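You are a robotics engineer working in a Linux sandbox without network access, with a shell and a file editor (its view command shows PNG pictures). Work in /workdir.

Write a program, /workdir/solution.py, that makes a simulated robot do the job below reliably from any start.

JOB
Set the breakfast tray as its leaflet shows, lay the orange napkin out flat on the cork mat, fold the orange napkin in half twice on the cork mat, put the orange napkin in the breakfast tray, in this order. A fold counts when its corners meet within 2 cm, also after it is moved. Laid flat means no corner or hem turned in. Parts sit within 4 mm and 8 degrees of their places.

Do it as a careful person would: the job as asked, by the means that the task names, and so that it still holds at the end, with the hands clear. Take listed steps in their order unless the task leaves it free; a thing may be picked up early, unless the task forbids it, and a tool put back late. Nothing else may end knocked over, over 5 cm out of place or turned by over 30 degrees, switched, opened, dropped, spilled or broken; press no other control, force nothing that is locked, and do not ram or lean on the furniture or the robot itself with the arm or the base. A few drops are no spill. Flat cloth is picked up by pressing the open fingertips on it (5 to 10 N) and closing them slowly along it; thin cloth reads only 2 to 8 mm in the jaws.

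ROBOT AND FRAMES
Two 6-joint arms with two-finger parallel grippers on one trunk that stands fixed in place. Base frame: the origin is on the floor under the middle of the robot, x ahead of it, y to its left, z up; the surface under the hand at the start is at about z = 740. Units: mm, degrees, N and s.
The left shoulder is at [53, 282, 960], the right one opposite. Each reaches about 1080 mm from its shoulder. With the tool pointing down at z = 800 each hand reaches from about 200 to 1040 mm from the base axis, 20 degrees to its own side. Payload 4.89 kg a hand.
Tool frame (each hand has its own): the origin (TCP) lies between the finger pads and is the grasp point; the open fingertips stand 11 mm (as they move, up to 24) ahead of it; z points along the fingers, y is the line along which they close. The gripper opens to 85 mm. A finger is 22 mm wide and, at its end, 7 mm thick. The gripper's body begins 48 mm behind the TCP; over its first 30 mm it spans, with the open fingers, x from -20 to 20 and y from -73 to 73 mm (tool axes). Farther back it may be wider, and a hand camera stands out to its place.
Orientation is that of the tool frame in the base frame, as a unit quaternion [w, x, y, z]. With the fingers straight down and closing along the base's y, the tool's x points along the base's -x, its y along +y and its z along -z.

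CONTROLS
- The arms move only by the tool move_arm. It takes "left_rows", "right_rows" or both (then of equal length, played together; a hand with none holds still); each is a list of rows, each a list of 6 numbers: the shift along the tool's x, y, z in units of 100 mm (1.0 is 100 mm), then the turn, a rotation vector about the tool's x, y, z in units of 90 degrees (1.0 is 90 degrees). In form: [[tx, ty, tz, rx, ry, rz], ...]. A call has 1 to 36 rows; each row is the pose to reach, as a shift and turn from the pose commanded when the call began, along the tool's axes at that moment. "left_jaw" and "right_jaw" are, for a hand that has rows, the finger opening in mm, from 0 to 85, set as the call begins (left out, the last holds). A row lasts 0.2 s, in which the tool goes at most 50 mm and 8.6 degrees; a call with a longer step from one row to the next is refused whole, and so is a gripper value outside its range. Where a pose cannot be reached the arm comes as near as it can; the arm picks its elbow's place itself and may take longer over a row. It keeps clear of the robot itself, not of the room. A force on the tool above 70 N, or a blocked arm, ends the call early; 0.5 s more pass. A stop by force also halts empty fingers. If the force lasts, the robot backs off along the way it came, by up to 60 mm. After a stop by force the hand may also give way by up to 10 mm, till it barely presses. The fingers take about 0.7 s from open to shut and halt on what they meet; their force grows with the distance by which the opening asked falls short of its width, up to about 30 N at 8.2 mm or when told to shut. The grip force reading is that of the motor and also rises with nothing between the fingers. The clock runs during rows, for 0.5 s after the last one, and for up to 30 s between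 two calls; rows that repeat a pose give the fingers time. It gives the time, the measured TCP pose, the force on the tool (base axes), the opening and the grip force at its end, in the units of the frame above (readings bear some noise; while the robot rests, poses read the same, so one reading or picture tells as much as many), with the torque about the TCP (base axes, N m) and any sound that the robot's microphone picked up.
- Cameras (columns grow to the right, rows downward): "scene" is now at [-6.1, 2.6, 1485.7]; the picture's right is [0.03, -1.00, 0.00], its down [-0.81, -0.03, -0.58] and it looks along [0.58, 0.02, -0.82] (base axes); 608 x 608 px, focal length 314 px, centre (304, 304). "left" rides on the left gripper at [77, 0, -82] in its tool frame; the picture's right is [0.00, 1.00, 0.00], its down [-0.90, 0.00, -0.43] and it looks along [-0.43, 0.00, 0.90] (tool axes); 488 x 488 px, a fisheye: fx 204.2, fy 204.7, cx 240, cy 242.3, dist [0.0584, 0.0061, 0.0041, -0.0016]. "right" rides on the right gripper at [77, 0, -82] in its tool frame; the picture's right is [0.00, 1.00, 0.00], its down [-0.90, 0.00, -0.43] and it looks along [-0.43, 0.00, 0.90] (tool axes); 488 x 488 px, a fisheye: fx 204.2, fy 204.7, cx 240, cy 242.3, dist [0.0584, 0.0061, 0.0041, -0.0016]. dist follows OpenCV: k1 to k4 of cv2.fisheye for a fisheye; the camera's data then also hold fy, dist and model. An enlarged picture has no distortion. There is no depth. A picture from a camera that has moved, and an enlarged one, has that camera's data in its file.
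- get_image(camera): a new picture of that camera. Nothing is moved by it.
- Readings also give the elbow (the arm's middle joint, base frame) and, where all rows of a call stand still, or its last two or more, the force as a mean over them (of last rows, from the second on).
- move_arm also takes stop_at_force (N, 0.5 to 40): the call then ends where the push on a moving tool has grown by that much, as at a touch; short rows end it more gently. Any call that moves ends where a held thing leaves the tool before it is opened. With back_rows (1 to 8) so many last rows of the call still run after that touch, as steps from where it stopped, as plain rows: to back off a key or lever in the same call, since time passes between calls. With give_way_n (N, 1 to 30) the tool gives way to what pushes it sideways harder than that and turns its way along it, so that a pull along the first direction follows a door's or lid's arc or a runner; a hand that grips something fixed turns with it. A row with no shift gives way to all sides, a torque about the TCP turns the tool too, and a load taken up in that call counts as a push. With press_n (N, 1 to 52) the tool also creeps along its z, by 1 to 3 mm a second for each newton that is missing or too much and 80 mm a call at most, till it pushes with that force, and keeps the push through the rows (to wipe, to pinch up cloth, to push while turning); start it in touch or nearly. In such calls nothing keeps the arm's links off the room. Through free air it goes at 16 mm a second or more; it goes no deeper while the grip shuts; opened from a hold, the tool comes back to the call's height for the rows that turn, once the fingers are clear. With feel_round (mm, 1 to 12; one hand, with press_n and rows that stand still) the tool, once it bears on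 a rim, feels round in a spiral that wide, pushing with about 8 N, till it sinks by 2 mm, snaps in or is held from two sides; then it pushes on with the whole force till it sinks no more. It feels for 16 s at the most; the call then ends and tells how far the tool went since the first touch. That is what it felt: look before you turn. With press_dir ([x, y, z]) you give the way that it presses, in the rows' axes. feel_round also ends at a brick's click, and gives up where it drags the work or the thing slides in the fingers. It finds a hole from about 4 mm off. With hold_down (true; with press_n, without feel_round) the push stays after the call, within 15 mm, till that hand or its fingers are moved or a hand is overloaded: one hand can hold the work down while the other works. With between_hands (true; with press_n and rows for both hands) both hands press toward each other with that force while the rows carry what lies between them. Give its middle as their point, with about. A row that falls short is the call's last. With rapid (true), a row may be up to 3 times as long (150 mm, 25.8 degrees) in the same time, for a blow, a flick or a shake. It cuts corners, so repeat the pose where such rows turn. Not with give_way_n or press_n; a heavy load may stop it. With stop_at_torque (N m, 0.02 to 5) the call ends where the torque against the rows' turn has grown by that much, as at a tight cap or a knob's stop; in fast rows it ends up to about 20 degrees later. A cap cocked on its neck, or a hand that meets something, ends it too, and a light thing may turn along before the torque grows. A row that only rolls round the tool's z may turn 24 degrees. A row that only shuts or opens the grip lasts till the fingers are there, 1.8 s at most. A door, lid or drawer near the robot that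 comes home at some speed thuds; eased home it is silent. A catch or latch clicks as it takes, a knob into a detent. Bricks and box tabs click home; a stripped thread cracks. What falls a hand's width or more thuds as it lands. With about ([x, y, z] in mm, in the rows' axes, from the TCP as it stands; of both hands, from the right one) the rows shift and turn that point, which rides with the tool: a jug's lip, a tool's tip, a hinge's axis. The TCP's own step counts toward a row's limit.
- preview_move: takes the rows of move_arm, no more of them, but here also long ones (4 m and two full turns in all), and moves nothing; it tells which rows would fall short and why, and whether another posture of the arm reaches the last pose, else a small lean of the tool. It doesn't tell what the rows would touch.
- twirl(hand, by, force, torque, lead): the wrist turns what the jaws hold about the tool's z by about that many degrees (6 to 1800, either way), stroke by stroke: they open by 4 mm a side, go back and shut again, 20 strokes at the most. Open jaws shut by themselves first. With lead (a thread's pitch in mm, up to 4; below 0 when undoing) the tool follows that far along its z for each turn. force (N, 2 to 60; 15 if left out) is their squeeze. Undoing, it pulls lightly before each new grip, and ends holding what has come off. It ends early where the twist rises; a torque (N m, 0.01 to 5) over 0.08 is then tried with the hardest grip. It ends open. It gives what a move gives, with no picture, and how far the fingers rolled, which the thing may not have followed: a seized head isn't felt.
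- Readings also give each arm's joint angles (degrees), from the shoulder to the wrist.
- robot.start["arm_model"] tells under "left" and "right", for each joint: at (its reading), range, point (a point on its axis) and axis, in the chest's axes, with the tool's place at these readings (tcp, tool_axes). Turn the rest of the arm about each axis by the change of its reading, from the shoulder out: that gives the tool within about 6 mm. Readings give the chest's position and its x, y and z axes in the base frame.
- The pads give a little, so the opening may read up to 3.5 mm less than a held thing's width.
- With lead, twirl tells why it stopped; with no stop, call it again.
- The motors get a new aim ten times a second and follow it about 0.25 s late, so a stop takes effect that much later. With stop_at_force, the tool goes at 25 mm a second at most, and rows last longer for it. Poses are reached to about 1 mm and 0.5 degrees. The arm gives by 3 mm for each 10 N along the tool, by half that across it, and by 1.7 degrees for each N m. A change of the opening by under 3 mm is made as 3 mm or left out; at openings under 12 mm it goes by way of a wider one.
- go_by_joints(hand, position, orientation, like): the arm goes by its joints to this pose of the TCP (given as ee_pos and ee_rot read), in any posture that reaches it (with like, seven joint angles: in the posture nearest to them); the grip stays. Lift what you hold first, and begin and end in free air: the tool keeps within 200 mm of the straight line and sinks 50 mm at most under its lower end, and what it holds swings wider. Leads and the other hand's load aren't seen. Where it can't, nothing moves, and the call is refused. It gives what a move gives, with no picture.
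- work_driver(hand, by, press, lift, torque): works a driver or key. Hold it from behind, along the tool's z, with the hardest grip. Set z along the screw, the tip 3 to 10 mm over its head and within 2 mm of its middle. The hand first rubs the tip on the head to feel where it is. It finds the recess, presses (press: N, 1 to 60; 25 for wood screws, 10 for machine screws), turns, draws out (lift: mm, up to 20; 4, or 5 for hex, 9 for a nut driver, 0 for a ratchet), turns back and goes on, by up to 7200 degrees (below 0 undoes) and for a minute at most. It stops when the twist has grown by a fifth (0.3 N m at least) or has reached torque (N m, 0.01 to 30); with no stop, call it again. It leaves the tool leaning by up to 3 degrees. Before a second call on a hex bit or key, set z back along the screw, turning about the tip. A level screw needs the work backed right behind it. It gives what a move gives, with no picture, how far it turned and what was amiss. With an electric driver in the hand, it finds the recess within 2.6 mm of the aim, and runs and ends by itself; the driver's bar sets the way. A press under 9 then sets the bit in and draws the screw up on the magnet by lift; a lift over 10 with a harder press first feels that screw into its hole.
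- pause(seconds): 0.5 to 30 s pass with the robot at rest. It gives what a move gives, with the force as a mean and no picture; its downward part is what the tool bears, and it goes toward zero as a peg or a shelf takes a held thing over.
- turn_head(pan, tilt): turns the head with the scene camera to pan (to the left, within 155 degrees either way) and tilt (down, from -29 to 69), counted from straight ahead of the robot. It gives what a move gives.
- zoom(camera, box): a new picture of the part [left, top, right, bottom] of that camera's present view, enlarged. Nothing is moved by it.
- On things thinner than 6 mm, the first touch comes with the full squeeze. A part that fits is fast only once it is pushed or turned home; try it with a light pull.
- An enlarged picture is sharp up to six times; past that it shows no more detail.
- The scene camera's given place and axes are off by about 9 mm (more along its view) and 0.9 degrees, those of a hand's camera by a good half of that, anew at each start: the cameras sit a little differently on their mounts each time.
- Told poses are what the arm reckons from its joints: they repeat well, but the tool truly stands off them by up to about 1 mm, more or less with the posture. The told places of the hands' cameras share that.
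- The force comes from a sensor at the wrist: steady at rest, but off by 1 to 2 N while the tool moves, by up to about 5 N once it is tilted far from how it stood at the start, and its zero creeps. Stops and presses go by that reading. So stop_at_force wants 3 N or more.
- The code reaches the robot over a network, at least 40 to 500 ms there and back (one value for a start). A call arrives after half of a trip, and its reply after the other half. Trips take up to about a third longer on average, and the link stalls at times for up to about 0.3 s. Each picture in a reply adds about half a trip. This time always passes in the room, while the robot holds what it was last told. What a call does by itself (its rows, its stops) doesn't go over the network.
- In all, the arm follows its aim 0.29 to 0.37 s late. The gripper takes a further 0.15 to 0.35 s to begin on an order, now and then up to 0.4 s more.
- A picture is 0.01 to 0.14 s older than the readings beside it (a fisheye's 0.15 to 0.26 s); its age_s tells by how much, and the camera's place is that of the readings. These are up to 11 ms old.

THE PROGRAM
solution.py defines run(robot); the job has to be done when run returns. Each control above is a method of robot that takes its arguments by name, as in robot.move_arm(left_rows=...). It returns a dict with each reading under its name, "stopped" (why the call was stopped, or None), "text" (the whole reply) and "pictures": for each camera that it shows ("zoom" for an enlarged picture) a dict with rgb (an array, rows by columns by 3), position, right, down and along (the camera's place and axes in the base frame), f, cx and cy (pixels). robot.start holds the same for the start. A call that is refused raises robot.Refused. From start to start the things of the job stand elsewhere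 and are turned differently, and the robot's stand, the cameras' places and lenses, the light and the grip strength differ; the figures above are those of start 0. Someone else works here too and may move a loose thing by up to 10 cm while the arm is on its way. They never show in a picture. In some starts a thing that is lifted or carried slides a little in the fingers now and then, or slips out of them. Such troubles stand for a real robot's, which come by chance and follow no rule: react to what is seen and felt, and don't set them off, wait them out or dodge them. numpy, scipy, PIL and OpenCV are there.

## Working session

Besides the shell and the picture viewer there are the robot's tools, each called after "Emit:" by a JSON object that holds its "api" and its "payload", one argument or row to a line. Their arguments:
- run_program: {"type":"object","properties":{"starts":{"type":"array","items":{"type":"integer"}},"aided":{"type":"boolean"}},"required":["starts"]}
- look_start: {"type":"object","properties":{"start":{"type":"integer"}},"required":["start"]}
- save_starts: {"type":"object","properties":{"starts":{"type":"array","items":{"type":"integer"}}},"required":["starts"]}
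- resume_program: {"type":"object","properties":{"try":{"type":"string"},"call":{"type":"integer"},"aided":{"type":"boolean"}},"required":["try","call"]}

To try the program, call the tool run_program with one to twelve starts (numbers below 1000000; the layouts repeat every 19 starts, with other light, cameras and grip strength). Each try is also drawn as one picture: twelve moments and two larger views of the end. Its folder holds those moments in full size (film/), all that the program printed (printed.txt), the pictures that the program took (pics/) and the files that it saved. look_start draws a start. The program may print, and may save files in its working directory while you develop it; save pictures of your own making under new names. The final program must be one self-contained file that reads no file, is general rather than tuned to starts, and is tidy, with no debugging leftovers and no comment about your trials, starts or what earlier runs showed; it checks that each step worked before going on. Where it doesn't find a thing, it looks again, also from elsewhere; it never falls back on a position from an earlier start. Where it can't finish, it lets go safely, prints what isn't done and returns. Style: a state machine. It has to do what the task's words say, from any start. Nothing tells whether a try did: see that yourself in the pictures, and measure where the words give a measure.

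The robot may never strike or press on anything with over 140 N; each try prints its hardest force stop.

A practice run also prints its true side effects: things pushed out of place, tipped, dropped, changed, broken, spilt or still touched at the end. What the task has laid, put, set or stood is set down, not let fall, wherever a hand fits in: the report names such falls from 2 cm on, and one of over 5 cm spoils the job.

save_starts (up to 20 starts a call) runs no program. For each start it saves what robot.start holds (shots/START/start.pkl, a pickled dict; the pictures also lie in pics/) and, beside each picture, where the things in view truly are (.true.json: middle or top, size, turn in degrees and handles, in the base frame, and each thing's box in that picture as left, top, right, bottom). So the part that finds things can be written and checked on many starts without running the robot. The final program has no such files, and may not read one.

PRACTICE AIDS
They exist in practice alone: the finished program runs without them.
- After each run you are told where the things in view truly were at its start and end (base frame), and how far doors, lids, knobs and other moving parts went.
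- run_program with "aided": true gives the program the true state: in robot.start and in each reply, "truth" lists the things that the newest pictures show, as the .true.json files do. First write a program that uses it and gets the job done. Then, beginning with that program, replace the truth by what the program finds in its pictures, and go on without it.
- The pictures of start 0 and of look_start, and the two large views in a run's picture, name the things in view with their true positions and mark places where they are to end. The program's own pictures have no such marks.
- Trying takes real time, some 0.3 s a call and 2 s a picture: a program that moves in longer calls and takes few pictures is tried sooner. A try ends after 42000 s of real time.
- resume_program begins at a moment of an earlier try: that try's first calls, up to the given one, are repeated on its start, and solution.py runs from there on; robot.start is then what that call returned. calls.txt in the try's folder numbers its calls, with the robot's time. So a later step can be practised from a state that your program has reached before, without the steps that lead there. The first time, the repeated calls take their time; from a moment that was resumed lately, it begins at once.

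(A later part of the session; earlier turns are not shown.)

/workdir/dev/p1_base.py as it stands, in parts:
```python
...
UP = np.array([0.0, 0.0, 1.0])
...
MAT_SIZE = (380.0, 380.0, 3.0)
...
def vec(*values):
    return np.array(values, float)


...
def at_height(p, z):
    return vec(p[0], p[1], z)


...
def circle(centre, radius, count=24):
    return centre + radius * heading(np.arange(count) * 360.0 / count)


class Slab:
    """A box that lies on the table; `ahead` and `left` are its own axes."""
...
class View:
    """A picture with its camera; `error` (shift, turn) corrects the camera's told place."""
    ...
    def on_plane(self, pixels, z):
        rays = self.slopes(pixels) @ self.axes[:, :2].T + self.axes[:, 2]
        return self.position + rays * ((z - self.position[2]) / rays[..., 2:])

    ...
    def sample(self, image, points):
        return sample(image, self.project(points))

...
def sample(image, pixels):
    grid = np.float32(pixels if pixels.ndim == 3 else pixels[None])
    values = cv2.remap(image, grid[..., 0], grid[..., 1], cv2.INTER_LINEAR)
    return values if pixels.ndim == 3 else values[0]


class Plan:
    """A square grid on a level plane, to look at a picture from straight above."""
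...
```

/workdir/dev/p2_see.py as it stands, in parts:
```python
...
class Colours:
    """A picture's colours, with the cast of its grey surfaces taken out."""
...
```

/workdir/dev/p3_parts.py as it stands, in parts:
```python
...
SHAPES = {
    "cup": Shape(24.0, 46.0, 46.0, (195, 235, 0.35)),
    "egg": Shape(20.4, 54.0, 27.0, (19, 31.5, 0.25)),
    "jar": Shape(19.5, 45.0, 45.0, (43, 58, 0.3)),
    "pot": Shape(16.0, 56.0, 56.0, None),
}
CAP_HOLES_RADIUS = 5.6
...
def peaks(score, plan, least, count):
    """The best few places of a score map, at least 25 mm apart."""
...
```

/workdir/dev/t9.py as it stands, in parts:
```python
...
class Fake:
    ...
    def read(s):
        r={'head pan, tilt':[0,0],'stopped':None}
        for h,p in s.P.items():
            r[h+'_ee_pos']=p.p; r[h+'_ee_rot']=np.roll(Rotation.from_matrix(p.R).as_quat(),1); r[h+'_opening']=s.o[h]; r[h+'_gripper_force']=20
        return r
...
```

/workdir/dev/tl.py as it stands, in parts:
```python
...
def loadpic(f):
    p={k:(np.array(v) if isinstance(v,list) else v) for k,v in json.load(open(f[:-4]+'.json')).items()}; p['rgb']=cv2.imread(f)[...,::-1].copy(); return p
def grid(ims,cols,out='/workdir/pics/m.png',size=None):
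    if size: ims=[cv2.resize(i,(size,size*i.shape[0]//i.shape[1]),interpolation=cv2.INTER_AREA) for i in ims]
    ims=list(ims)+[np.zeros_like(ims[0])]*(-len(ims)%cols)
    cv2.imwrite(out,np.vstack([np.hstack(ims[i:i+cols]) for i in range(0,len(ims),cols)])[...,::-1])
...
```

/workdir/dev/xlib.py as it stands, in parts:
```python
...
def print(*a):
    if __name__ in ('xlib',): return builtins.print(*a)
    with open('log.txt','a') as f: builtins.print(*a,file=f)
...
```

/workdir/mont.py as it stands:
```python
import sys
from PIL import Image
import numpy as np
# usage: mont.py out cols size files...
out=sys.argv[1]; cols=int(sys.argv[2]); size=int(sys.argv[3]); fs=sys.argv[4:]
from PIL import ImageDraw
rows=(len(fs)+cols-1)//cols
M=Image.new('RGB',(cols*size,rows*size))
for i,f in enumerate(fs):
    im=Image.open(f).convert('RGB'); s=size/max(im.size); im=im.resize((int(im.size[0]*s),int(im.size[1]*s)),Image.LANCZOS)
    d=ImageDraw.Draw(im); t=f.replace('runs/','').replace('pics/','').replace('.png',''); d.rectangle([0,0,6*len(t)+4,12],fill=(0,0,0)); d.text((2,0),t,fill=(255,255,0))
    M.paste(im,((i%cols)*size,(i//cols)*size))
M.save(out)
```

```bash
cd /workdir/dev; sed -n 301,520p p7_napkin.py; cat p9_main.py dbg.py e9.py e7.py e5.py
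```

```text
        self.worker = self.best_hand(self.tail.tip, self.mat.point(0, 300))
        clearance = CORNER_CLEARANCE if self.cloth.area > 0.22 * NAPKIN_SIDE ** 2 else CORNER_CLEARANCE / 2
        edges = [self.cloth.along_from(self.tail, way * clearance) for way in (-1, 1)]
        edge, other = sorted(edges, key=lambda edge: abs(edge.angle - 180) - norm(edge.tip - self.tail.tip)
                             - 0.1 * edge.tip @ self.mat.ahead + 50 * (abs(self.mat.outside_by(edge.tip)) < 30))
        if not self.pinch({self.worker: beside(edge, 13)}):
            return self.regroup
        if (edge.tip - other.tip) @ self.mat.ahead > 0:
            self.worker = OTHER[self.worker]
        return self.lay_across if len(self.holds) == 2 else self.draw_out

    def lay_across(self):
        """Stretches the napkin between both hands, and lays it down with its tail toward the robot."""
        width, length = norm(level(self.holds["left"].tip - self.holds["right"].tip)) - 20, 0.8 * NAPKIN_SIDE
        tail, way = self.plan_lay(width, length, 70, self.worker, range(-45, 46, 15))
        if not self.lay(tail, way, width, length, 70, slack=True):
            return self.regroup
        self.expected = (self.holds["left"].tip + self.holds["right"].tip - length * heading(way)) / 2 - 6 * UP
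        self.release([self.worker])
        self.cloth = self.watch(self.expected, 230)
        if not self.cloth or self.near_sides():
            return self.inspect_napkin
        self.tail = self.cloth.farthest_corner(-heading(way - 25 * SIDE[self.worker]))
        return self.take_next_edge

    def take_next_edge(self):
        """Moves the free hand on to the edge on its own side of the tail; now and then it starts afresh."""
        if self.attempt("work along the napkin's edges", 32) % 4 == 3:
            return self.regroup
        hand, self.worker = self.worker, OTHER[self.worker]
        edge = self.cloth.along_from(self.tail, -SIDE[hand] * CORNER_CLEARANCE)
        return self.lay_across if self.pinch({hand: beside(edge, 10)}) else self.regroup

    def take_sides(self):
        grips = self.share_out([beside(edge) for edge in self.near_sides()], lambda grip: grip.tip)
        return self.spread if self.pinch(grips) else self.inspect_napkin

    def spread(self):
        """Lays the napkin toward the robot, so that the flap in front of the hands unfolds over the table's edge."""
        length = NAPKIN_SIDE - CORNER_CLEARANCE - RIDGE
        width = norm(self.holds["left"].tip - self.holds["right"].tip) - 8
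        tail = self.mat.point(TABLE_FRONT - 30 + length, 0, MAT_Z)
        self.expected = self.mat.point(-80, 0, MAT_Z)
        if not self.lay(tail, self.mat.yaw + 180, width, length, 90, slack=True, flap=40):
            return self.regroup
        self.release(self.share_out([self.mat.point(100, 0, MAT_Z)]))
        self.cloth = self.watch(self.expected, 220)
        if not self.cloth or self.cloth.area < 0.5 * NAPKIN_SIDE ** 2:
            return self.regroup
        self.release()
        return self.slide_back

    def slide_back(self):
        """Presses on the napkin near its far hem, and slides it to the middle of the mat."""
        body = self.body
        hem = self.cloth.side_facing(self.mat.ahead)
        start, end = hem.tip - 40 * self.mat.ahead, self.mat.point(NAPKIN_SIDE / 2 - 40, 0, MAT_Z)
        hand = self.best_hand(start, end)
        hold = Hold(start, self.mat.yaw)
        last = poised(hand, hold._replace(tip=end), 85, 3)
        first = Pose(last.p + start - end, last.R)
        if self.approach({hand: Pose(first.p + 40 * UP, first.R)}, 85) and body.move({hand: [first]}, 120):
            body.stay([hand], 2, press_n=4)
            body.nudge({hand: end - start}, 16, press_n=4)
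            body.nudge({hand: 30 * UP}, 2)
        self.expected = self.mat.point(0, 0, MAT_Z)
        return self.inspect_napkin


class NapkinServing(NapkinSpreading):
    """States that fold the napkin and put it in the tray."""

    def __init__(self, body):
        super().__init__(body)
        self.closed_side = None
        self.bite = self.grips_left = 0

    def scoop_hold(self, left, back=0.0, up=0.0):
        """The hand and the slanted hold whose lower finger stands just off the table's edge, level with its top."""
        tip = self.mat.point(TABLE_FRONT + 15 - back, left, TABLE_Z + 15 + up)
        hand = self.best_hand(self.mat.point(200, left))
        yaw = turned_to(bearing(tip - shoulder(hand)), self.mat.yaw)
        return hand, Hold(tip, yaw, SCOOP_SLANT * np.sign(wrap(self.mat.yaw - yaw)))

    def plan_strip(self):
        """Where to lay the napkin once folded: if the trunk leaves room, with one end over the table's edge."""
        for left in range(20, -61, -10):
            if clear_of_trunk(leaning(*self.scoop_hold(left + 15, 28))):
                return self.mat.point(TABLE_FRONT - JUT + NAPKIN_SIDE / 2, left, MAT_Z)
        return self.mat.point(0, 20, MAT_Z)

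    def fold_once(self):
        """Pinches up both ends of the fold line, and lays the two hanging halves down on each other."""
        self.steps_done, self.grips_left = 2, 3
        mat, half = self.mat, NAPKIN_SIDE / 2
        far = self.best_hand(mat.point(half, 0))
        sides = {far: mat.ahead, OTHER[far]: -mat.ahead}
        edges = {hand: beside(self.cloth.side_facing(side)) for hand, side in sides.items()}
        self.expected, width = self.plan_strip(), norm(edges["left"].tip - edges["right"].tip)
        if not self.pinch(edges):
            return self.inspect_napkin
        laid = self.lay(self.expected + half / 2 * mat.left, mat.yaw - 90, width, half - RIDGE, 70, sides=sides)
        return self.check_strip if laid else self.regroup

    def check_strip(self):
        self.release()
        self.cloth, half = self.watch(self.expected, 210), NAPKIN_SIDE / 2
        if not (self.grips_left and self.cloth
                and self.cloth.measures((half - 11, half + 11), (NAPKIN_SIDE - 18, NAPKIN_SIDE + 18), 20)):
            return self.inspect_napkin
        self.grips_left -= 1
        return self.scoop_end if self.jut() > 5 else self.sweep_end

    def strip_end(self, sign):
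        """The place to hold at the strip's far (1) or near (-1) end."""
        crease = self.cloth.corner_facing(sign * self.mat.ahead - self.mat.left)
        return self.cloth.edge_near(crease + 82 * self.mat.left, bearing(-sign * self.mat.ahead))

    def jut(self):
        return TABLE_FRONT + NAPKIN_SIDE - self.mat.local(self.strip_end(1).tip)[0]

    def scoop_end(self):
        """Brings a finger up under the end that juts over the table's edge, and grips both layers flat."""
        left = self.mat.local(self.strip_end(-1).tip)[1]
        hand, hold = self.scoop_hold(left)
        above, *way_in = (leaning(*self.scoop_hold(left, *offset))
                          for offset in ((28, 40), (28, -17), (0, -17), (0, -17), (0, 0)))
        if not (self.approach({hand: above}, 44) and self.body.move({hand: way_in}, 60, settle=1)):
            return self.check_strip
        self.body.stay([hand], jaws=0)
        self.holds[hand], self.bite = hold, self.jut() + 7
        return self.fold_twice if self.gripping() else self.check_strip

    def sweep_end(self):
        """Sweeps up an end that lies on the mat."""
        end, self.bite = self.strip_end(-1), ALL_LAYERS.depth + ALL_LAYERS.opening / 2
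        hand = self.best_hand(end.tip, self.strip_end(1).tip)
        return self.fold_twice if self.pinch({hand: end}, ALL_LAYERS) else self.check_strip

    def fold_twice(self):
        """Turns the held end of the strip over onto the other end."""
        (hand, (start, yaw, slant)), = self.holds.items()
        ahead, far_end = self.mat.ahead, self.strip_end(1).tip
        span = level(far_end - self.bite * ahead - start)
        holds = [Hold(at_height(start + share * span, MAT_Z + 12 + rise * norm(span)), yaw, tilt * slant)
                 for share, rise, tilt in PAGE_TURN]
        if self.carry([{hand: hold} for hold in holds], 100):
            self.body.stay([hand], jaws=20)
            self.body.move({hand: [leaning(hand, holds[-1]._replace(tip=holds[-1].tip + 12 * (ahead + UP)))]}, 30)
        self.release()
        self.expected, self.closed_side = far_end - NAPKIN_SIDE / 4 * ahead, heading(self.mat.yaw - 135)
        self.cloth = self.watch(self.expected, 160)
        return self.check_tray if self.is_square() else self.inspect_napkin

    def is_square(self):
        side = (NAPKIN_SIDE / 2 - 12, NAPKIN_SIDE / 2 + 14)
        return self.cloth is not None and self.cloth.measures(side, side, 16)

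    def check_tray(self):
        """Makes sure where the tray stands now."""
        self.attempt("find the tray again", 3)
        self.steps_done = 3
        self.approach({"right": camera_over("right", self.tray.point(-30, 30, 1050), self.tray.yaw)}, 85)
        rough = find_slab(self.body.look("right"), TRAY_SIZE, self.tray.centre, self.tray.yaw)
        view = self.body.zoom("right", circle(self.tray.centre, 250))
        tray, seen = max((refine_slab(view, guess) for guess in (self.tray, rough) if guess), key=lambda fit: fit[1])
        if seen < 0.3:
            return self.check_tray
        self.tray = tray
        return self.serve

    def serve(self):
        """Draws the folded napkin by its closed corner, low over the rim and into the tray."""
        self.attempt("put the napkin in the tray", 6)
        corner = self.cloth.corner_facing(self.closed_side)
        way, goal, lead = bearing(corner - self.cloth.centre), self.tray.point(0, 40, TRAY_FLOOR_Z), 62.0
        if self.pinch({"right": Corner(corner, way + 180)}, ALL_LAYERS):
            stages = [self.lifted(20)]
            tip, yaw, _ = self.holds["right"]
            while norm(goal - tip + lead * heading(way)) > 110 and len(stages) < 25:
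                turn = np.clip(wrap(bearing(goal - tip) - way), -20, 20)
                way, yaw = way + turn, yaw + turn
                tip = at_height(tip + 30 * heading(way), MAT_Z + 45)
                stages.append({"right": Hold(tip, yaw)})
            stages += [{"right": Hold(goal + share * lead * heading(way) + height * UP, yaw)}
                       for share, height in ((0.3, 35), (1, 10))][len(stages) == 1:]
            self.carry(stages, 80)
            way += wrap(yaw_of(self.body.pose("right")) - yaw)
            self.closed_side = heading(way)
            self.expected = at_height(self.body.fingertips("right") - lead * heading(way), TRAY_FLOOR_Z)
        self.release()
        return self.check_served

    def check_served(self):
        self.cloth = self.watch(self.expected, 160)
        if not self.is_square():
            return self.inspect_napkin
        if self.tray.outside_by(self.cloth.outline).max() > 0:
            return self.serve
        self.steps_done = 4
        return None

    def stand_clear(self):
        """Sets down whatever the hands hold, and takes them away from the work."""
        self.release()
        if self.holding():
            self.start_over()
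        self.approach({}, 85)


def run(robot):
    job = NapkinServing(Body(robot))
    state = job.find_mat
    try:
        while state:
            state = state()
    except (Stuck, robot.Refused) as trouble:
        print(f"Stopped: {trouble}. Not done: {', '.join(STEPS[job.steps_done:])}.")
    job.stand_clear()

# ---- dev logging
import time, pickle, traceback
np.set_printoptions(precision=1, suppress=True, linewidth=200)
T0=time.time()
def LOG(*a):
    with open('log.txt','a') as f: print(*a,file=f)
class Spy:
    def __init__(s,r):
        s._r=r; s.start=r.start; s.Refused=r.Refused; s.n=0; s.truth=r.start.get('truth'); s.t=0; s.npic=0
        if 'left_ee_pos' not in s.start: s.start=s.pause(seconds=0.5)
    def thing(s,n,key='centre'): return next((t for t in s.truth or [] if t['name']==n and key in t),None)
    def __getattr__(s,name):
        def call(**k):
            r=getattr(s._r,name)(**k); s.n+=1; s.t=r.get('time_s',s.t)
            if r.get('truth'): s.truth=r['truth']
            m=f"  [{s.n} {s.t}s r{time.time()-T0:.0f}] {name} "+' '.join(f"{a.replace('left','l').replace('right','r')}={len(v) if a.endswith('rows') else (round(v,1) if isinstance(v,float) else v)}" for a,v in k.items() if a!='box')
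            for h in SIDE:
                if h+'_rows' in k and h+'_ee_pos' in r: m+=f" | {h[0]} {r[h+'_ee_pos']} o{r[h+'_opening']} g{r[h+'_gripper_force']} F{r[h+'_ft_force']}"+(f" M{r[h+'_moment']}" if STATE[0]=='seat_part' else '')
            if r['pictures']: s.npic+=1; m+=f' PIC{s.npic}'
            for l in r['text'].split('\n'):
                if not l.startswith(('time_s','left_','right_','chest','head','left joints','right joints','taken')) and 'has an f' not in l and l.strip(): m+='\n     TEXT '+l[:200]
            t=s.thing('orange napkin')
            if t and t.get('own_corners')!=s.__dict__.get('last'):
                s.last=t.get('own_corners'); m+=f"\n     nap {[[int(v) for v in c] for c in t['own_corners']]} {t.get('lies_open')} {t.get('top_z')}"
            LOG(m); return r
        return call
def traced(name,fmt=str):
    f=globals()[name]
    def g(*a,**k):
        r=f(*a,**k); LOG('    ->',name,fmt(r)); return r
    globals()[name]=g
traced('find_things',lambda r:[(t.kind,np.round(t.foot,1).tolist()) for t in r]); traced('triangulate'); traced('paleness')
traced('refine_slab',lambda r:(np.round(r[0].place,2).tolist(),round(r[1],2)))
def _cal(r):
    pickle.dump((r[0],r[1].place,r[2].place),open('cal.pkl','wb')); return ({k:np.round(v,3).tolist() for k,v in r[0].items()},np.round(r[1].place,2).tolist(),np.round(r[2].place,2).tolist(),round(r[3],2))
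traced('calibrate',_cal)
def drive(job,state,until=(),limit=1e9,real=1e9):
    try:
        while state is not None and state.__name__ not in until and job.body.robot.t<limit and time.time()-T0<real:
            LOG('STATE',state.__name__); STATE[0]=state.__name__; n=state.__name__; state=state()
            if n.startswith(('fold_','check_s','inspect')) and job.cloth:
                report(job,n)
                if not n.startswith('ins'):
                    h=min(SIDE,key=lambda h:job.body.pose(h).p[2])
                    for p in ([np.array(job.body.robot.thing('orange napkin')['own_corners'][0])] if n!='fold_once' and job.body.robot.truth else []):
                        v=job.body.zoom(h,circle(p,60)); NPIC[0]+=1; cv2.imwrite('c%02dz.jpg'%NPIC[0],v.rgb[...,::-1])
    except Exception:
        LOG(traceback.format_exc()); print(traceback.format_exc()[-200:])
    return state

NPIC=[0]; STATE=['']
_fc=find_cloth
def find_cloth(view,around,half):
    cl=_fc(view,around,half); im=view.rgb.copy(); NPIC[0]+=1
    if cl:
        for c in cl.corners():
            a,b=np.int32(view.project(np.array([c.tip,c.tip-12*heading(c.inward)])))
            cv2.line(im,a,b,(0,255,0),2); cv2.putText(im,'%d'%c.angle,b,0,.6,(255,255,255),2)
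        LOG('    -> cloth',NPIC[0],'area %.3f'%(cl.area/NAPKIN_SIDE**2),[(np.round(c.tip[:2]).tolist(),int(c.angle)) for c in cl.corners()] if half>100 else '')
    cv2.putText(im,STATE[0],(5,480),0,.8,(255,255,0),2)
    cv2.imwrite('c%02d%s.jpg'%(NPIC[0],'w' if half>100 else 'h'),im[...,::-1]); return cl

def snap(job,p,r=60):
    v=job.body.zoom('scene',circle(p,r)); NPIC[0]+=1; cv2.imwrite('c%02ds.jpg'%NPIC[0],v.rgb[...,::-1])
def report(job,what):
    t=job.body.robot.thing('orange napkin'); cl=job.cloth; f=cl.frame()
    m=f"RESULT {what} sides {norm(f-np.roll(f,1,0))} gaps {np.array([cl.gap_to(p) for p in f])}"
    if t:
        C=np.array(t['own_corners']); m+=f" | open {t['lies_open']} top {t['top_z']} z {C[:,2]} d01,12,23,30,02,13 {np.array([norm(C[a]-C[b]) for a,b in ((0,1),(1,2),(2,3),(3,0),(0,2),(1,3))])}"
    LOG(m)
_tt=ClothHandling.tauten
def _tauten(job):
    g=_tt(job); LOG('    -> TAUT gain %.0f span %.0f'%(g,norm(job.holds['left'].tip-job.holds['right'].tip)),job.body.readings['left_ft_force'],job.body.readings['right_ft_force']); return g
ClothHandling.tauten=_tauten

_c=ClothHandling.carry
def _carry(job,st,*a,**k):
    if STATE[0]=='fold_twice':
        b=job.body; h=list(job.holds)[0]; NPIC[0]+=1; cv2.imwrite('c%02dg.jpg'%NPIC[0],b.zoom(h,circle(b.fingertips(h),45)).rgb[...,::-1])
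    r=_c(job,st,*a,**k)
    if STATE[0]=='fold_twice': snap(job,list(job.holds.values())[0].tip-60*job.mat.ahead,130)
    return r
ClothHandling.carry=_carry
def run(robot):
    spy=Spy(robot); job=NapkinServing(Body(spy))
    s=drive(job,job.find_mat,real=80*60)
    s=drive(job,s,until=('take_heap','take_edge','take_next_edge'),real=100*60)
    LOG('END',job.steps_done); print('steps',job.steps_done); job.stand_clear()
_c=ClothHandling.carry
def _carry(job,st,*a,**k):
    if STATE[0]=='fold_twice':
        for part in (st[:2],st[2:4],st[4:]):
            snap(job,list(job.holds.values())[0].tip,130); r=_c(job,part,*a,**k)
    else: r=_c(job,st,*a,**k)
    if STATE[0] in('fold_twice','serve'): snap(job,list(job.holds.values())[0].tip,150)
    return r
ClothHandling.carry=_carry
def run(robot):
    spy,job=resumed(robot); job.expected=job.mat.point(0,0,MAT_Z); job.cloth=job.watch(job.expected,250); report(job,'start')
    drive(job,job.fold_once,until=('inspect_napkin','regroup'))
_st=Body.stay
def _stay(b,hands,rows=1,jaws=None,**k):
    if STATE[0]=='grip_end':
        h=list(hands)[0]; NPIC[0]+=1; cv2.imwrite('c%02dg.jpg'%NPIC[0],b.zoom(h,circle(b.fingertips(h),45)).rgb[...,::-1])
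    r=_st(b,hands,rows,jaws,**k)
    if STATE[0] in('grip_end','fold_twice'):
        h=list(hands)[0]; NPIC[0]+=1; cv2.imwrite('c%02dg.jpg'%NPIC[0],b.zoom(h,circle(b.fingertips(h),45)).rgb[...,::-1])
    return r
Body.stay=_stay
class Job(TraySetting):
    def find_napkin(self): return None
    def check_part(self):
        LOG('    SEAT',seat_of(self.part,self.tray)); return super().check_part()
def run(robot):
    spy=Spy(robot); job=Job(Body(spy)); drive(job,job.find_mat,limit=420)
    job.body.travel({"right": camera_over("right", job.tray.point(-70,0,1020), job.tray.yaw)},900); job.body.look('right')
    for t in spy.truth or []:
        if 'tilt' in t: LOG('END',t['name'],t['centre'],t['tilt'],t['foot_top_z'])
```

```bash
cd /workdir; cat st lg story | head -60; ./st 045_start40 tell_salt | cut -c1-220; ls runs/045_start40/pics | grep -v json | tr '\n' ' '
```

```text
#!/bin/bash
# ./st TRY STATE [n]: compact log of the n-th visit of a state
./lg $1 | awk -v s="STATE $2" -v n=${3:-1} '/^STATE/{on=0; if($0==s){c++; if(c==n) on=1}} on'
#!/bin/bash
cut -c1-220 runs/$1/log.txt | sed 's/F\[[^]]*\]//g; s/move_arm//; s/_rows//g; s/\.[0-9]\([],]\)/\1/g; s/, /,/g; s/ r[0-9]*\]/]/; s/  */ /g' | grep -v -E 'camera=|stops so far'
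#!/bin/bash
python3 /workdir/sm.py $1 | sed 's/choose pick carry seat check/P/g; s/choose tell_salt pick carry seat check/S/g; s/choose search//g; s/lay_across!S/X/g; s/next_edge([^)]*) //g; s/ edge([^)]*)//g'
STATE tell_salt
 [86 125.0s] r=9 r_jaw=85.0 | r [619,-598,880] o85.3 g0.1 
 -> paleness 0.6841444969177246
 [88 127.8s] r=9 r_jaw=85.0 | r [496,-381,880] o85.3 g0.0 
 -> paleness 0.6476701498031616
000_left.png 000_right.png 000_scene.png 003_scene.png 005_right.png 006_zoom.png 007_zoom.png 010_left.png 011_zoom.png 013_zoom.png 014_zoom.png 017_zoom.png 018_zoom.png 020_zoom.png 021_zoom.png 024_zoom.png 025_zoom.png 026_zoom.png 027_zoom.png 028_zoom.png 031_zoom.png 033_zoom.png 041_zoom.png 055_zoom.png 058_zoom.png 060_zoom.png 068_zoom.png 075_zoom.png 078_zoom.png 080_zoom.png 088_zoom.png 102_zoom.png 104_zoom.png 107_zoom.png 109_zoom.png 110_zoom.png 111_zoom.png 112_zoom.png 113_zoom.png 114_zoom.png 115_zoom.png 116_zoom.png 118_zoom.png 120_zoom.png 121_zoom.png 122_zoom.png 123_zoom.png 124_zoom.png 125_zoom.png 126_zoom.png 127_zoom.png 128_zoom.png 131_zoom.png 132_zoom.png 133_zoom.png 134_zoom.png 135_zoom.png 136_zoom.png 137_zoom.png 138_zoom.png 139_zoom.png 141_zoom.png 142_zoom.png 143_zoom.png 144_zoom.png 146_zoom.png 147_zoom.png 148_zoom.png 149_zoom.png 150_zoom.png 152_zoom.png 153_zoom.png 154_zoom.png 155_zoom.png 156_zoom.png 157_zoom.png 159_zoom.png 160_zoom.png 161_zoom.png 
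```

```bash
cd /workdir; grep -n -E "STATE|find_things|paleness" runs/045_start40/log.txt | cut -c1-200 | sed -n 1,70p; python3 mont.py pics/m.png 3 400 runs/045_start40/pics/{024,025,026,102,104,110}_zoom.png
```

```text
1:STATE find_mat
6:STATE find_tray
9:STATE calibrate_cameras
25:STATE choose_part
26:STATE search_parts
29:    -> find_things [('cup', [446.9, -327.1, 740.0])]
31:    -> find_things [('cup', [447.1, -326.8, 740.0]), ('jar', [457.5, -409.3, 740.0]), ('pot', [469.4, -488.3, 740.0])]
33:    -> find_things [('egg', [448.0, -642.4, 740.0])]
35:    -> find_things []
37:    -> find_things [('pot', [346.1, -272.7, 740.0])]
38:STATE choose_part
39:STATE pick_part
42:    -> find_things [('cup', [446.9, -326.1, 740.0])]
45:    -> find_things [('cup', [447.4, -325.8, 740.0])]
50:STATE carry_part
57:STATE seat_part
67:STATE check_part
69:STATE choose_part
70:STATE pick_part
73:    -> find_things [('egg', [446.8, -641.4, 740.0])]
76:    -> find_things [('egg', [446.6, -641.4, 740.0])]
81:STATE carry_part
88:STATE seat_part
92:STATE check_part
94:STATE choose_part
95:STATE pick_part
98:    -> find_things [('jar', [456.2, -408.2, 740.0])]
101:    -> find_things [('jar', [455.9, -407.9, 740.0])]
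106:STATE carry_part
113:STATE seat_part
123:STATE check_part
125:STATE choose_part
126:STATE tell_salt
129:    -> paleness 0.6841444969177246
132:    -> paleness 0.6476701498031616
133:STATE search_parts
136:    -> find_things []
138:    -> find_things []
140:    -> find_things []
142:    -> find_things []
144:    -> find_things []
146:    -> find_things [('jar', [664.2, -530.9, 740.0])]
148:    -> find_things []
150:    -> find_things []
152:    -> find_things [('jar', [664.3, -530.7, 740.0])]
153:STATE choose_part
154:STATE search_parts
157:    -> find_things [('pot', [406.6, -242.3, 740.0])]
159:    -> find_things []
161:    -> find_things []
163:    -> find_things []
165:    -> find_things []
167:    -> find_things [('jar', [666.1, -528.8, 740.0])]
169:    -> find_things []
171:    -> find_things []
173:    -> find_things []
174:STATE choose_part
175:STATE search_parts
178:    -> find_things [('pot', [407.3, -242.8, 740.0])]
180:    -> find_things []
182:    -> find_things []
184:    -> find_things []
186:    -> find_things [('pot', [407.2, -242.8, 740.0])]
188:    -> find_things [('jar', [665.6, -532.9, 740.0])]
190:    -> find_things []
192:    -> find_things []
194:    -> find_things []
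195:STATE choose_part
196:STATE search_parts
199:    -> find_things []
```

View /workdir/pics/m.png

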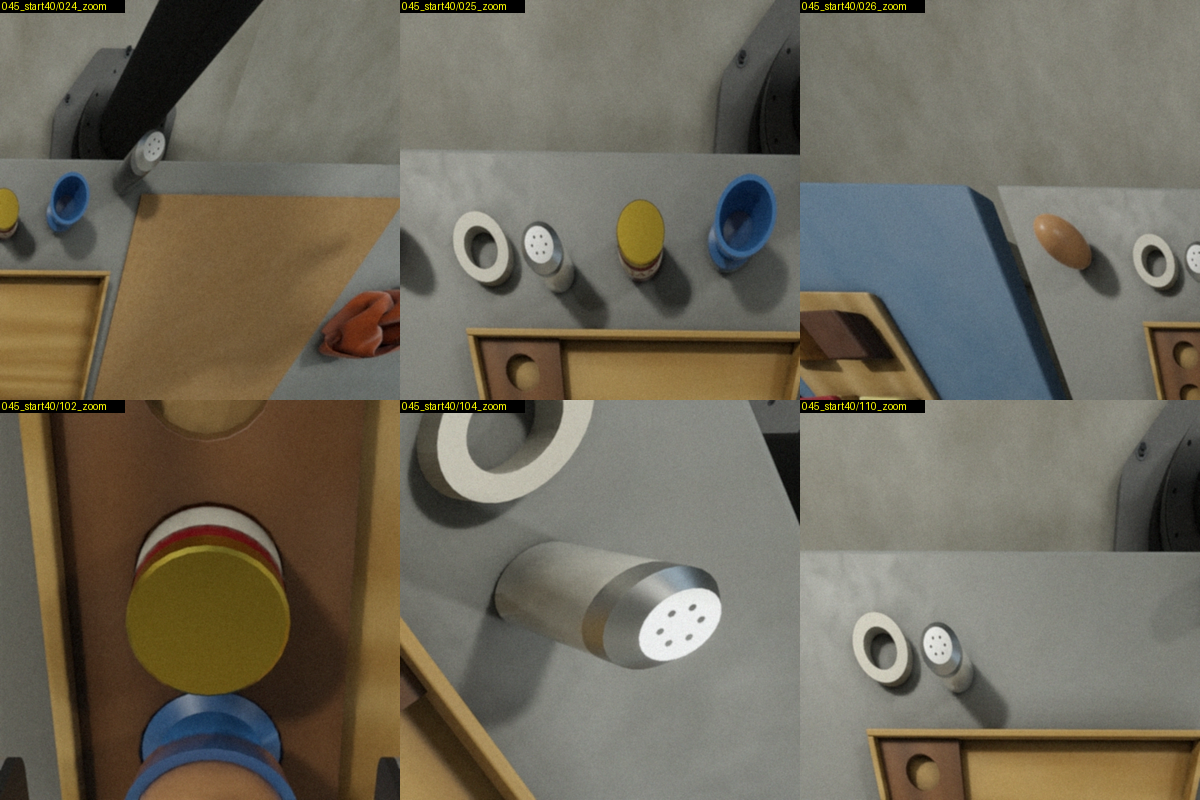

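```bash
cd /workdir; cat dev/tl.py dev/t12.py; ls runs | tr '\n' ' ' | cut -c1-3000; ls runs/045_start40 | tr '\n' ' '; cat runs/045_start40/pics/110_zoom.json; ls runs/045_start40/pics | grep true | head -3; nproc
```

```text
import pickle,time,glob,json,sys,os
for f in sorted(glob.glob('/workdir/dev/p[1-8]_*.py')): exec(compile(open(f).read(),f,'exec'))
np.set_printoptions(precision=1, suppress=True, linewidth=200)
def T(truth,n,key='centre'): return next(t for t in truth if t['name']==n and key in t)
def loadpic(f):
    p={k:(np.array(v) if isinstance(v,list) else v) for k,v in json.load(open(f[:-4]+'.json')).items()}; p['rgb']=cv2.imread(f)[...,::-1].copy(); return p
def grid(ims,cols,out='/workdir/pics/m.png',size=None):
    if size: ims=[cv2.resize(i,(size,size*i.shape[0]//i.shape[1]),interpolation=cv2.INTER_AREA) for i in ims]
    ims=list(ims)+[np.zeros_like(ims[0])]*(-len(ims)%cols)
    cv2.imwrite(out,np.vstack([np.hstack(ims[i:i+cols]) for i in range(0,len(ims),cols)])[...,::-1])
def pics_after(d,state):
    fs=sorted(glob.glob(d+'/pics/*.png')); fs=[f for f in fs if not os.path.basename(f).startswith('000')]
    L=open(d+'/log.txt').read().split('\n'); import re
    return [(fs[int(re.search(r'PIC(\d+)',L[i+1]).group(1))-1],L[i-1]) for i in range(len(L)-1) if L[i]=='STATE '+state and 'PIC' in L[i+1]]
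exec(open('/workdir/dev/tl.py').read())
import re
def cloth_pics(run,state):
    for d in sorted(glob.glob('/workdir/runs/%s_*'%run)):
        if not os.path.exists(d+'/cal.pkl'): continue
        L=open(d+'/log.txt').read().split('\n'); e,m,t=pickle.load(open(d+'/cal.pkl','rb'))
        fs=[f for f in sorted(glob.glob(d+'/pics/*.png')) if not os.path.basename(f).startswith('000')]; st=''; nap=None; op=0
        for i,l in enumerate(L):
            if l.startswith('STATE'): st=l.split()[1]
            elif l.startswith('     nap'): nap=np.array(json.loads(l[9:l.rindex(']')+1]),float); op=float(l.split()[-2])
            elif 'PIC' in l: k=int(re.search(r'PIC(\d+)',l).group(1)); cam=re.search(r'camera=(\w+)',l).group(1); n=int(l[3:].split()[0])
            elif '-> cloth' in l and st in state:
                f=fs[k-1:k]
                if f: yield d[-2:]+':'+l.split()[2],View(loadpic(f[0]),e[cam]),Slab(MAT_SIZE,*m),nap,op,st
if __name__=='__main__' and sys.argv[0].endswith('t12.py'):
  ims=[]
  for name,v,mat,nap,op,st in cloth_pics('045',['inspect_napkin']):
    if op<.9: continue
    cl=find_cloth(v,mat.point(0,0,MAT_Z),325); f=cl.frame(); g=[cl.gap_to(p) for p in f]; c=f[np.argmax(g)]
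    P=Plan(c+20*unit(cl.centre-c),48,.4); im=v.sample(v.rgb,P.points).copy(); px=lambda p:tuple(np.int32((p-P.origin)[:2]/.4).tolist())
    for p in cl.outline[::4]: cv2.circle(im,px(p),1,(255,255,255),-1)
    cv2.circle(im,px(c),3,(0,0,255),-1)
    for p in nap: cv2.circle(im,px(v.on_plane(v.project(p),MAT_Z)),3,(0,255,0),-1)
    cv2.putText(im,name+' %d z%d'%(max(g),nap[np.argmin(norm(nap-c))][2]-744),(3,15),0,.5,(0,0,0),2); ims.append(im)
  grid(ims,6)
002_start0 003_start0 004_start0 004_start17 004_start4 005_start0 005_start1 005_start3 005_start4 005_start5 005_start6 005_start7 005_start8 006_start1 006_start10 006_start11 006_start14 006_start2 006_start5 006_start7 006_start9 007_start1 007_start10 007_start14 007_start2 008_start0 008_start1 008_start10 008_start11 008_start14 008_start17 008_start2 008_start5 009_start0 010_start0 011_start0 012_start14 012_start3 013_start0 014_start0 015_start0 016_start0 017_start0 018_start0 019_start0 020_start0 021_start0 021_start1 021_start10 021_start11 021_start14 021_start17 021_start2 021_start5 022_start0 022_start1 022_start10 022_start11 022_start14 022_start15 022_start17 022_start2 022_start3 022_start4 022_start5 022_start7 023_start7 024_start7 025_start7 026_start7 027_start7 028_start7 029_start7 030_start7 031_start7 032_start0 032_start1 032_start10 032_start12 032_start14 032_start16 032_start18 032_start2 032_start3 032_start6 032_start8 032_start9 033_start2 034_start7 035_start0 035_start1 035_start10 035_start11 035_start13 035_start15 035_start2 035_start3 035_start4 035_start5 035_start7 035_start9 036_start1 036_start10 036_start12 036_start14 036_start2 036_start5 036_start7 036_start9 037_start10 038_start20 038_start22 038_start23 038_start26 038_start27 038_start29 038_start30 038_start32 038_start33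 038_start35 039_start0 040_start10 040_start12 040_start13 040_start14 040_start16 040_start17 040_start18 040_start21 040_start30 040_start6 040_start8 040_start9 041_start1 041_start10 041_start14 041_start2 042_start0 043_start0 044_start10 045_start38 045_start39 045_start40 045_start41 045_start43 045_start47 045_start48 045_start49 045_start52 045_start53 045_start54 045_start55 
cal.pkl calls.txt film film.png log.txt pics printed.txt solution.py {"position": [567.7, -409.4, 1100.9], "right": [-0.0055, 1.0, 0.0002], "down": [0.9005, 0.0048, 0.435], "along": [0.435, 0.0026, -0.9005], "f": 358.6, "cx": 293.2, "cy": 647.1, "age_s": 0.246}2
```

```bash
cd /workdir; cat > dev/t13.py <<'E'
exec(open('/workdir/dev/tl.py').read())
import re
def part_pics(runs,states):
    for run in runs:
      for d in sorted(glob.glob('/workdir/runs/%s*'%run)):
        if not os.path.exists(d+'/cal.pkl'): continue
        L=open(d+'/log.txt').read().split('\n'); e,m,t=pickle.load(open(d+'/cal.pkl','rb'))
        fs=[f for f in sorted(glob.glob(d+'/pics/*.png')) if not os.path.basename(f).startswith('000')]; st=''
        for i,l in enumerate(L):
            if l.startswith('STATE'): st=l.split()[1]
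            elif 'PIC' in l and st in states:
                k=int(re.search(r'PIC(\d+)',l).group(1)); cam=re.search(r'camera=(\w+)',l).group(1)
                if fs[k-1:k]: yield fs[k-1],View(loadpic(fs[k-1]),e[cam]),Slab(MAT_SIZE,*m),st,L[i+1]
def cands(view,around,half):
    colours=Colours(view.rgb)
    shade = -np.log(colours.light + 10)
    plan = Plan(around + SHAPES["pot"].mark * UP, half, 0.7)
    x, y = np.meshgrid(*[np.arange(-12, 13) * plan.step] * 2)
    pattern = np.exp(-(np.hypot(x, y) - CAP_HOLES_RADIUS) ** 2 / 1.5 + 6j * np.arctan2(y, x))
    pattern /= np.abs(pattern).sum()
    top = view.sample(shade, plan.points)
    score = np.hypot(cv2.filter2D(top, -1, pattern.real), cv2.filter2D(top, -1, pattern.imag))
    rim = circle(np.zeros(3), CAP_HOLES_RADIUS, 72)
    for rank,place in enumerate(peaks(score, plan, 0.008, 60)):
        centres = Plan(place, 1.0, 0.1).points.reshape(-1, 3)
        rings = view.sample(shade, centres[:, None] + rim).reshape(-1, 6, 12)
        holes = rings - np.roll(rings, 6, axis=2)
        centre, phase = np.unravel_index(np.argmax(holes.mean(1)), (len(centres), 12))
        d = holes[centre, :, phase]
        if d.min()>0.3*d.mean() and d.min()>.015: yield rank,centres[centre],d,np.exp(-rings[centre].min())-10
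if __name__=='__main__' and sys.argv[0].endswith('t13.py'):
  out=[]
  for f,v,mat,st,nxt in part_pics(['045','040','038'],['search_parts']):
    c=v.on_plane(vec(244,244),780.)
    for rank,p,d,l in cands(v,at_height(c,740),150):
        im=v.sample(v.rgb,Plan(p,24,.5).points).copy()
        out.append((f,rank,p,d,l,im))
  pickle.dump(out,open('/tmp/pots.pkl','wb')); print(len(out))
E
time python3 dev/t13.py
cat > /tmp/a.py <<'E'
exec(open('/workdir/dev/tl.py').read())
o=pickle.load(open('/tmp/pots.pkl','rb')); o.sort(key=lambda r:r[3].min())
ims=[]
for f,rank,p,d,l,im in o[:96]:
    im=im.copy(); cv2.putText(im,'%.0f %.0f r%d'%(1000*d.min(),100*d.min()/d.mean(),rank),(1,10),0,.36,(255,0,0),1);cv2.putText(im,'L%d s%s'%(l,f.split('/')[3][9:]),(1,92),0,.36,(255,0,0),1); ims.append(im)
grid(ims,12)
E
python3 /tmp/a.py
```

```text
258
real	1m45.050s
user	1m42.085s
sys	0m3.210s
```

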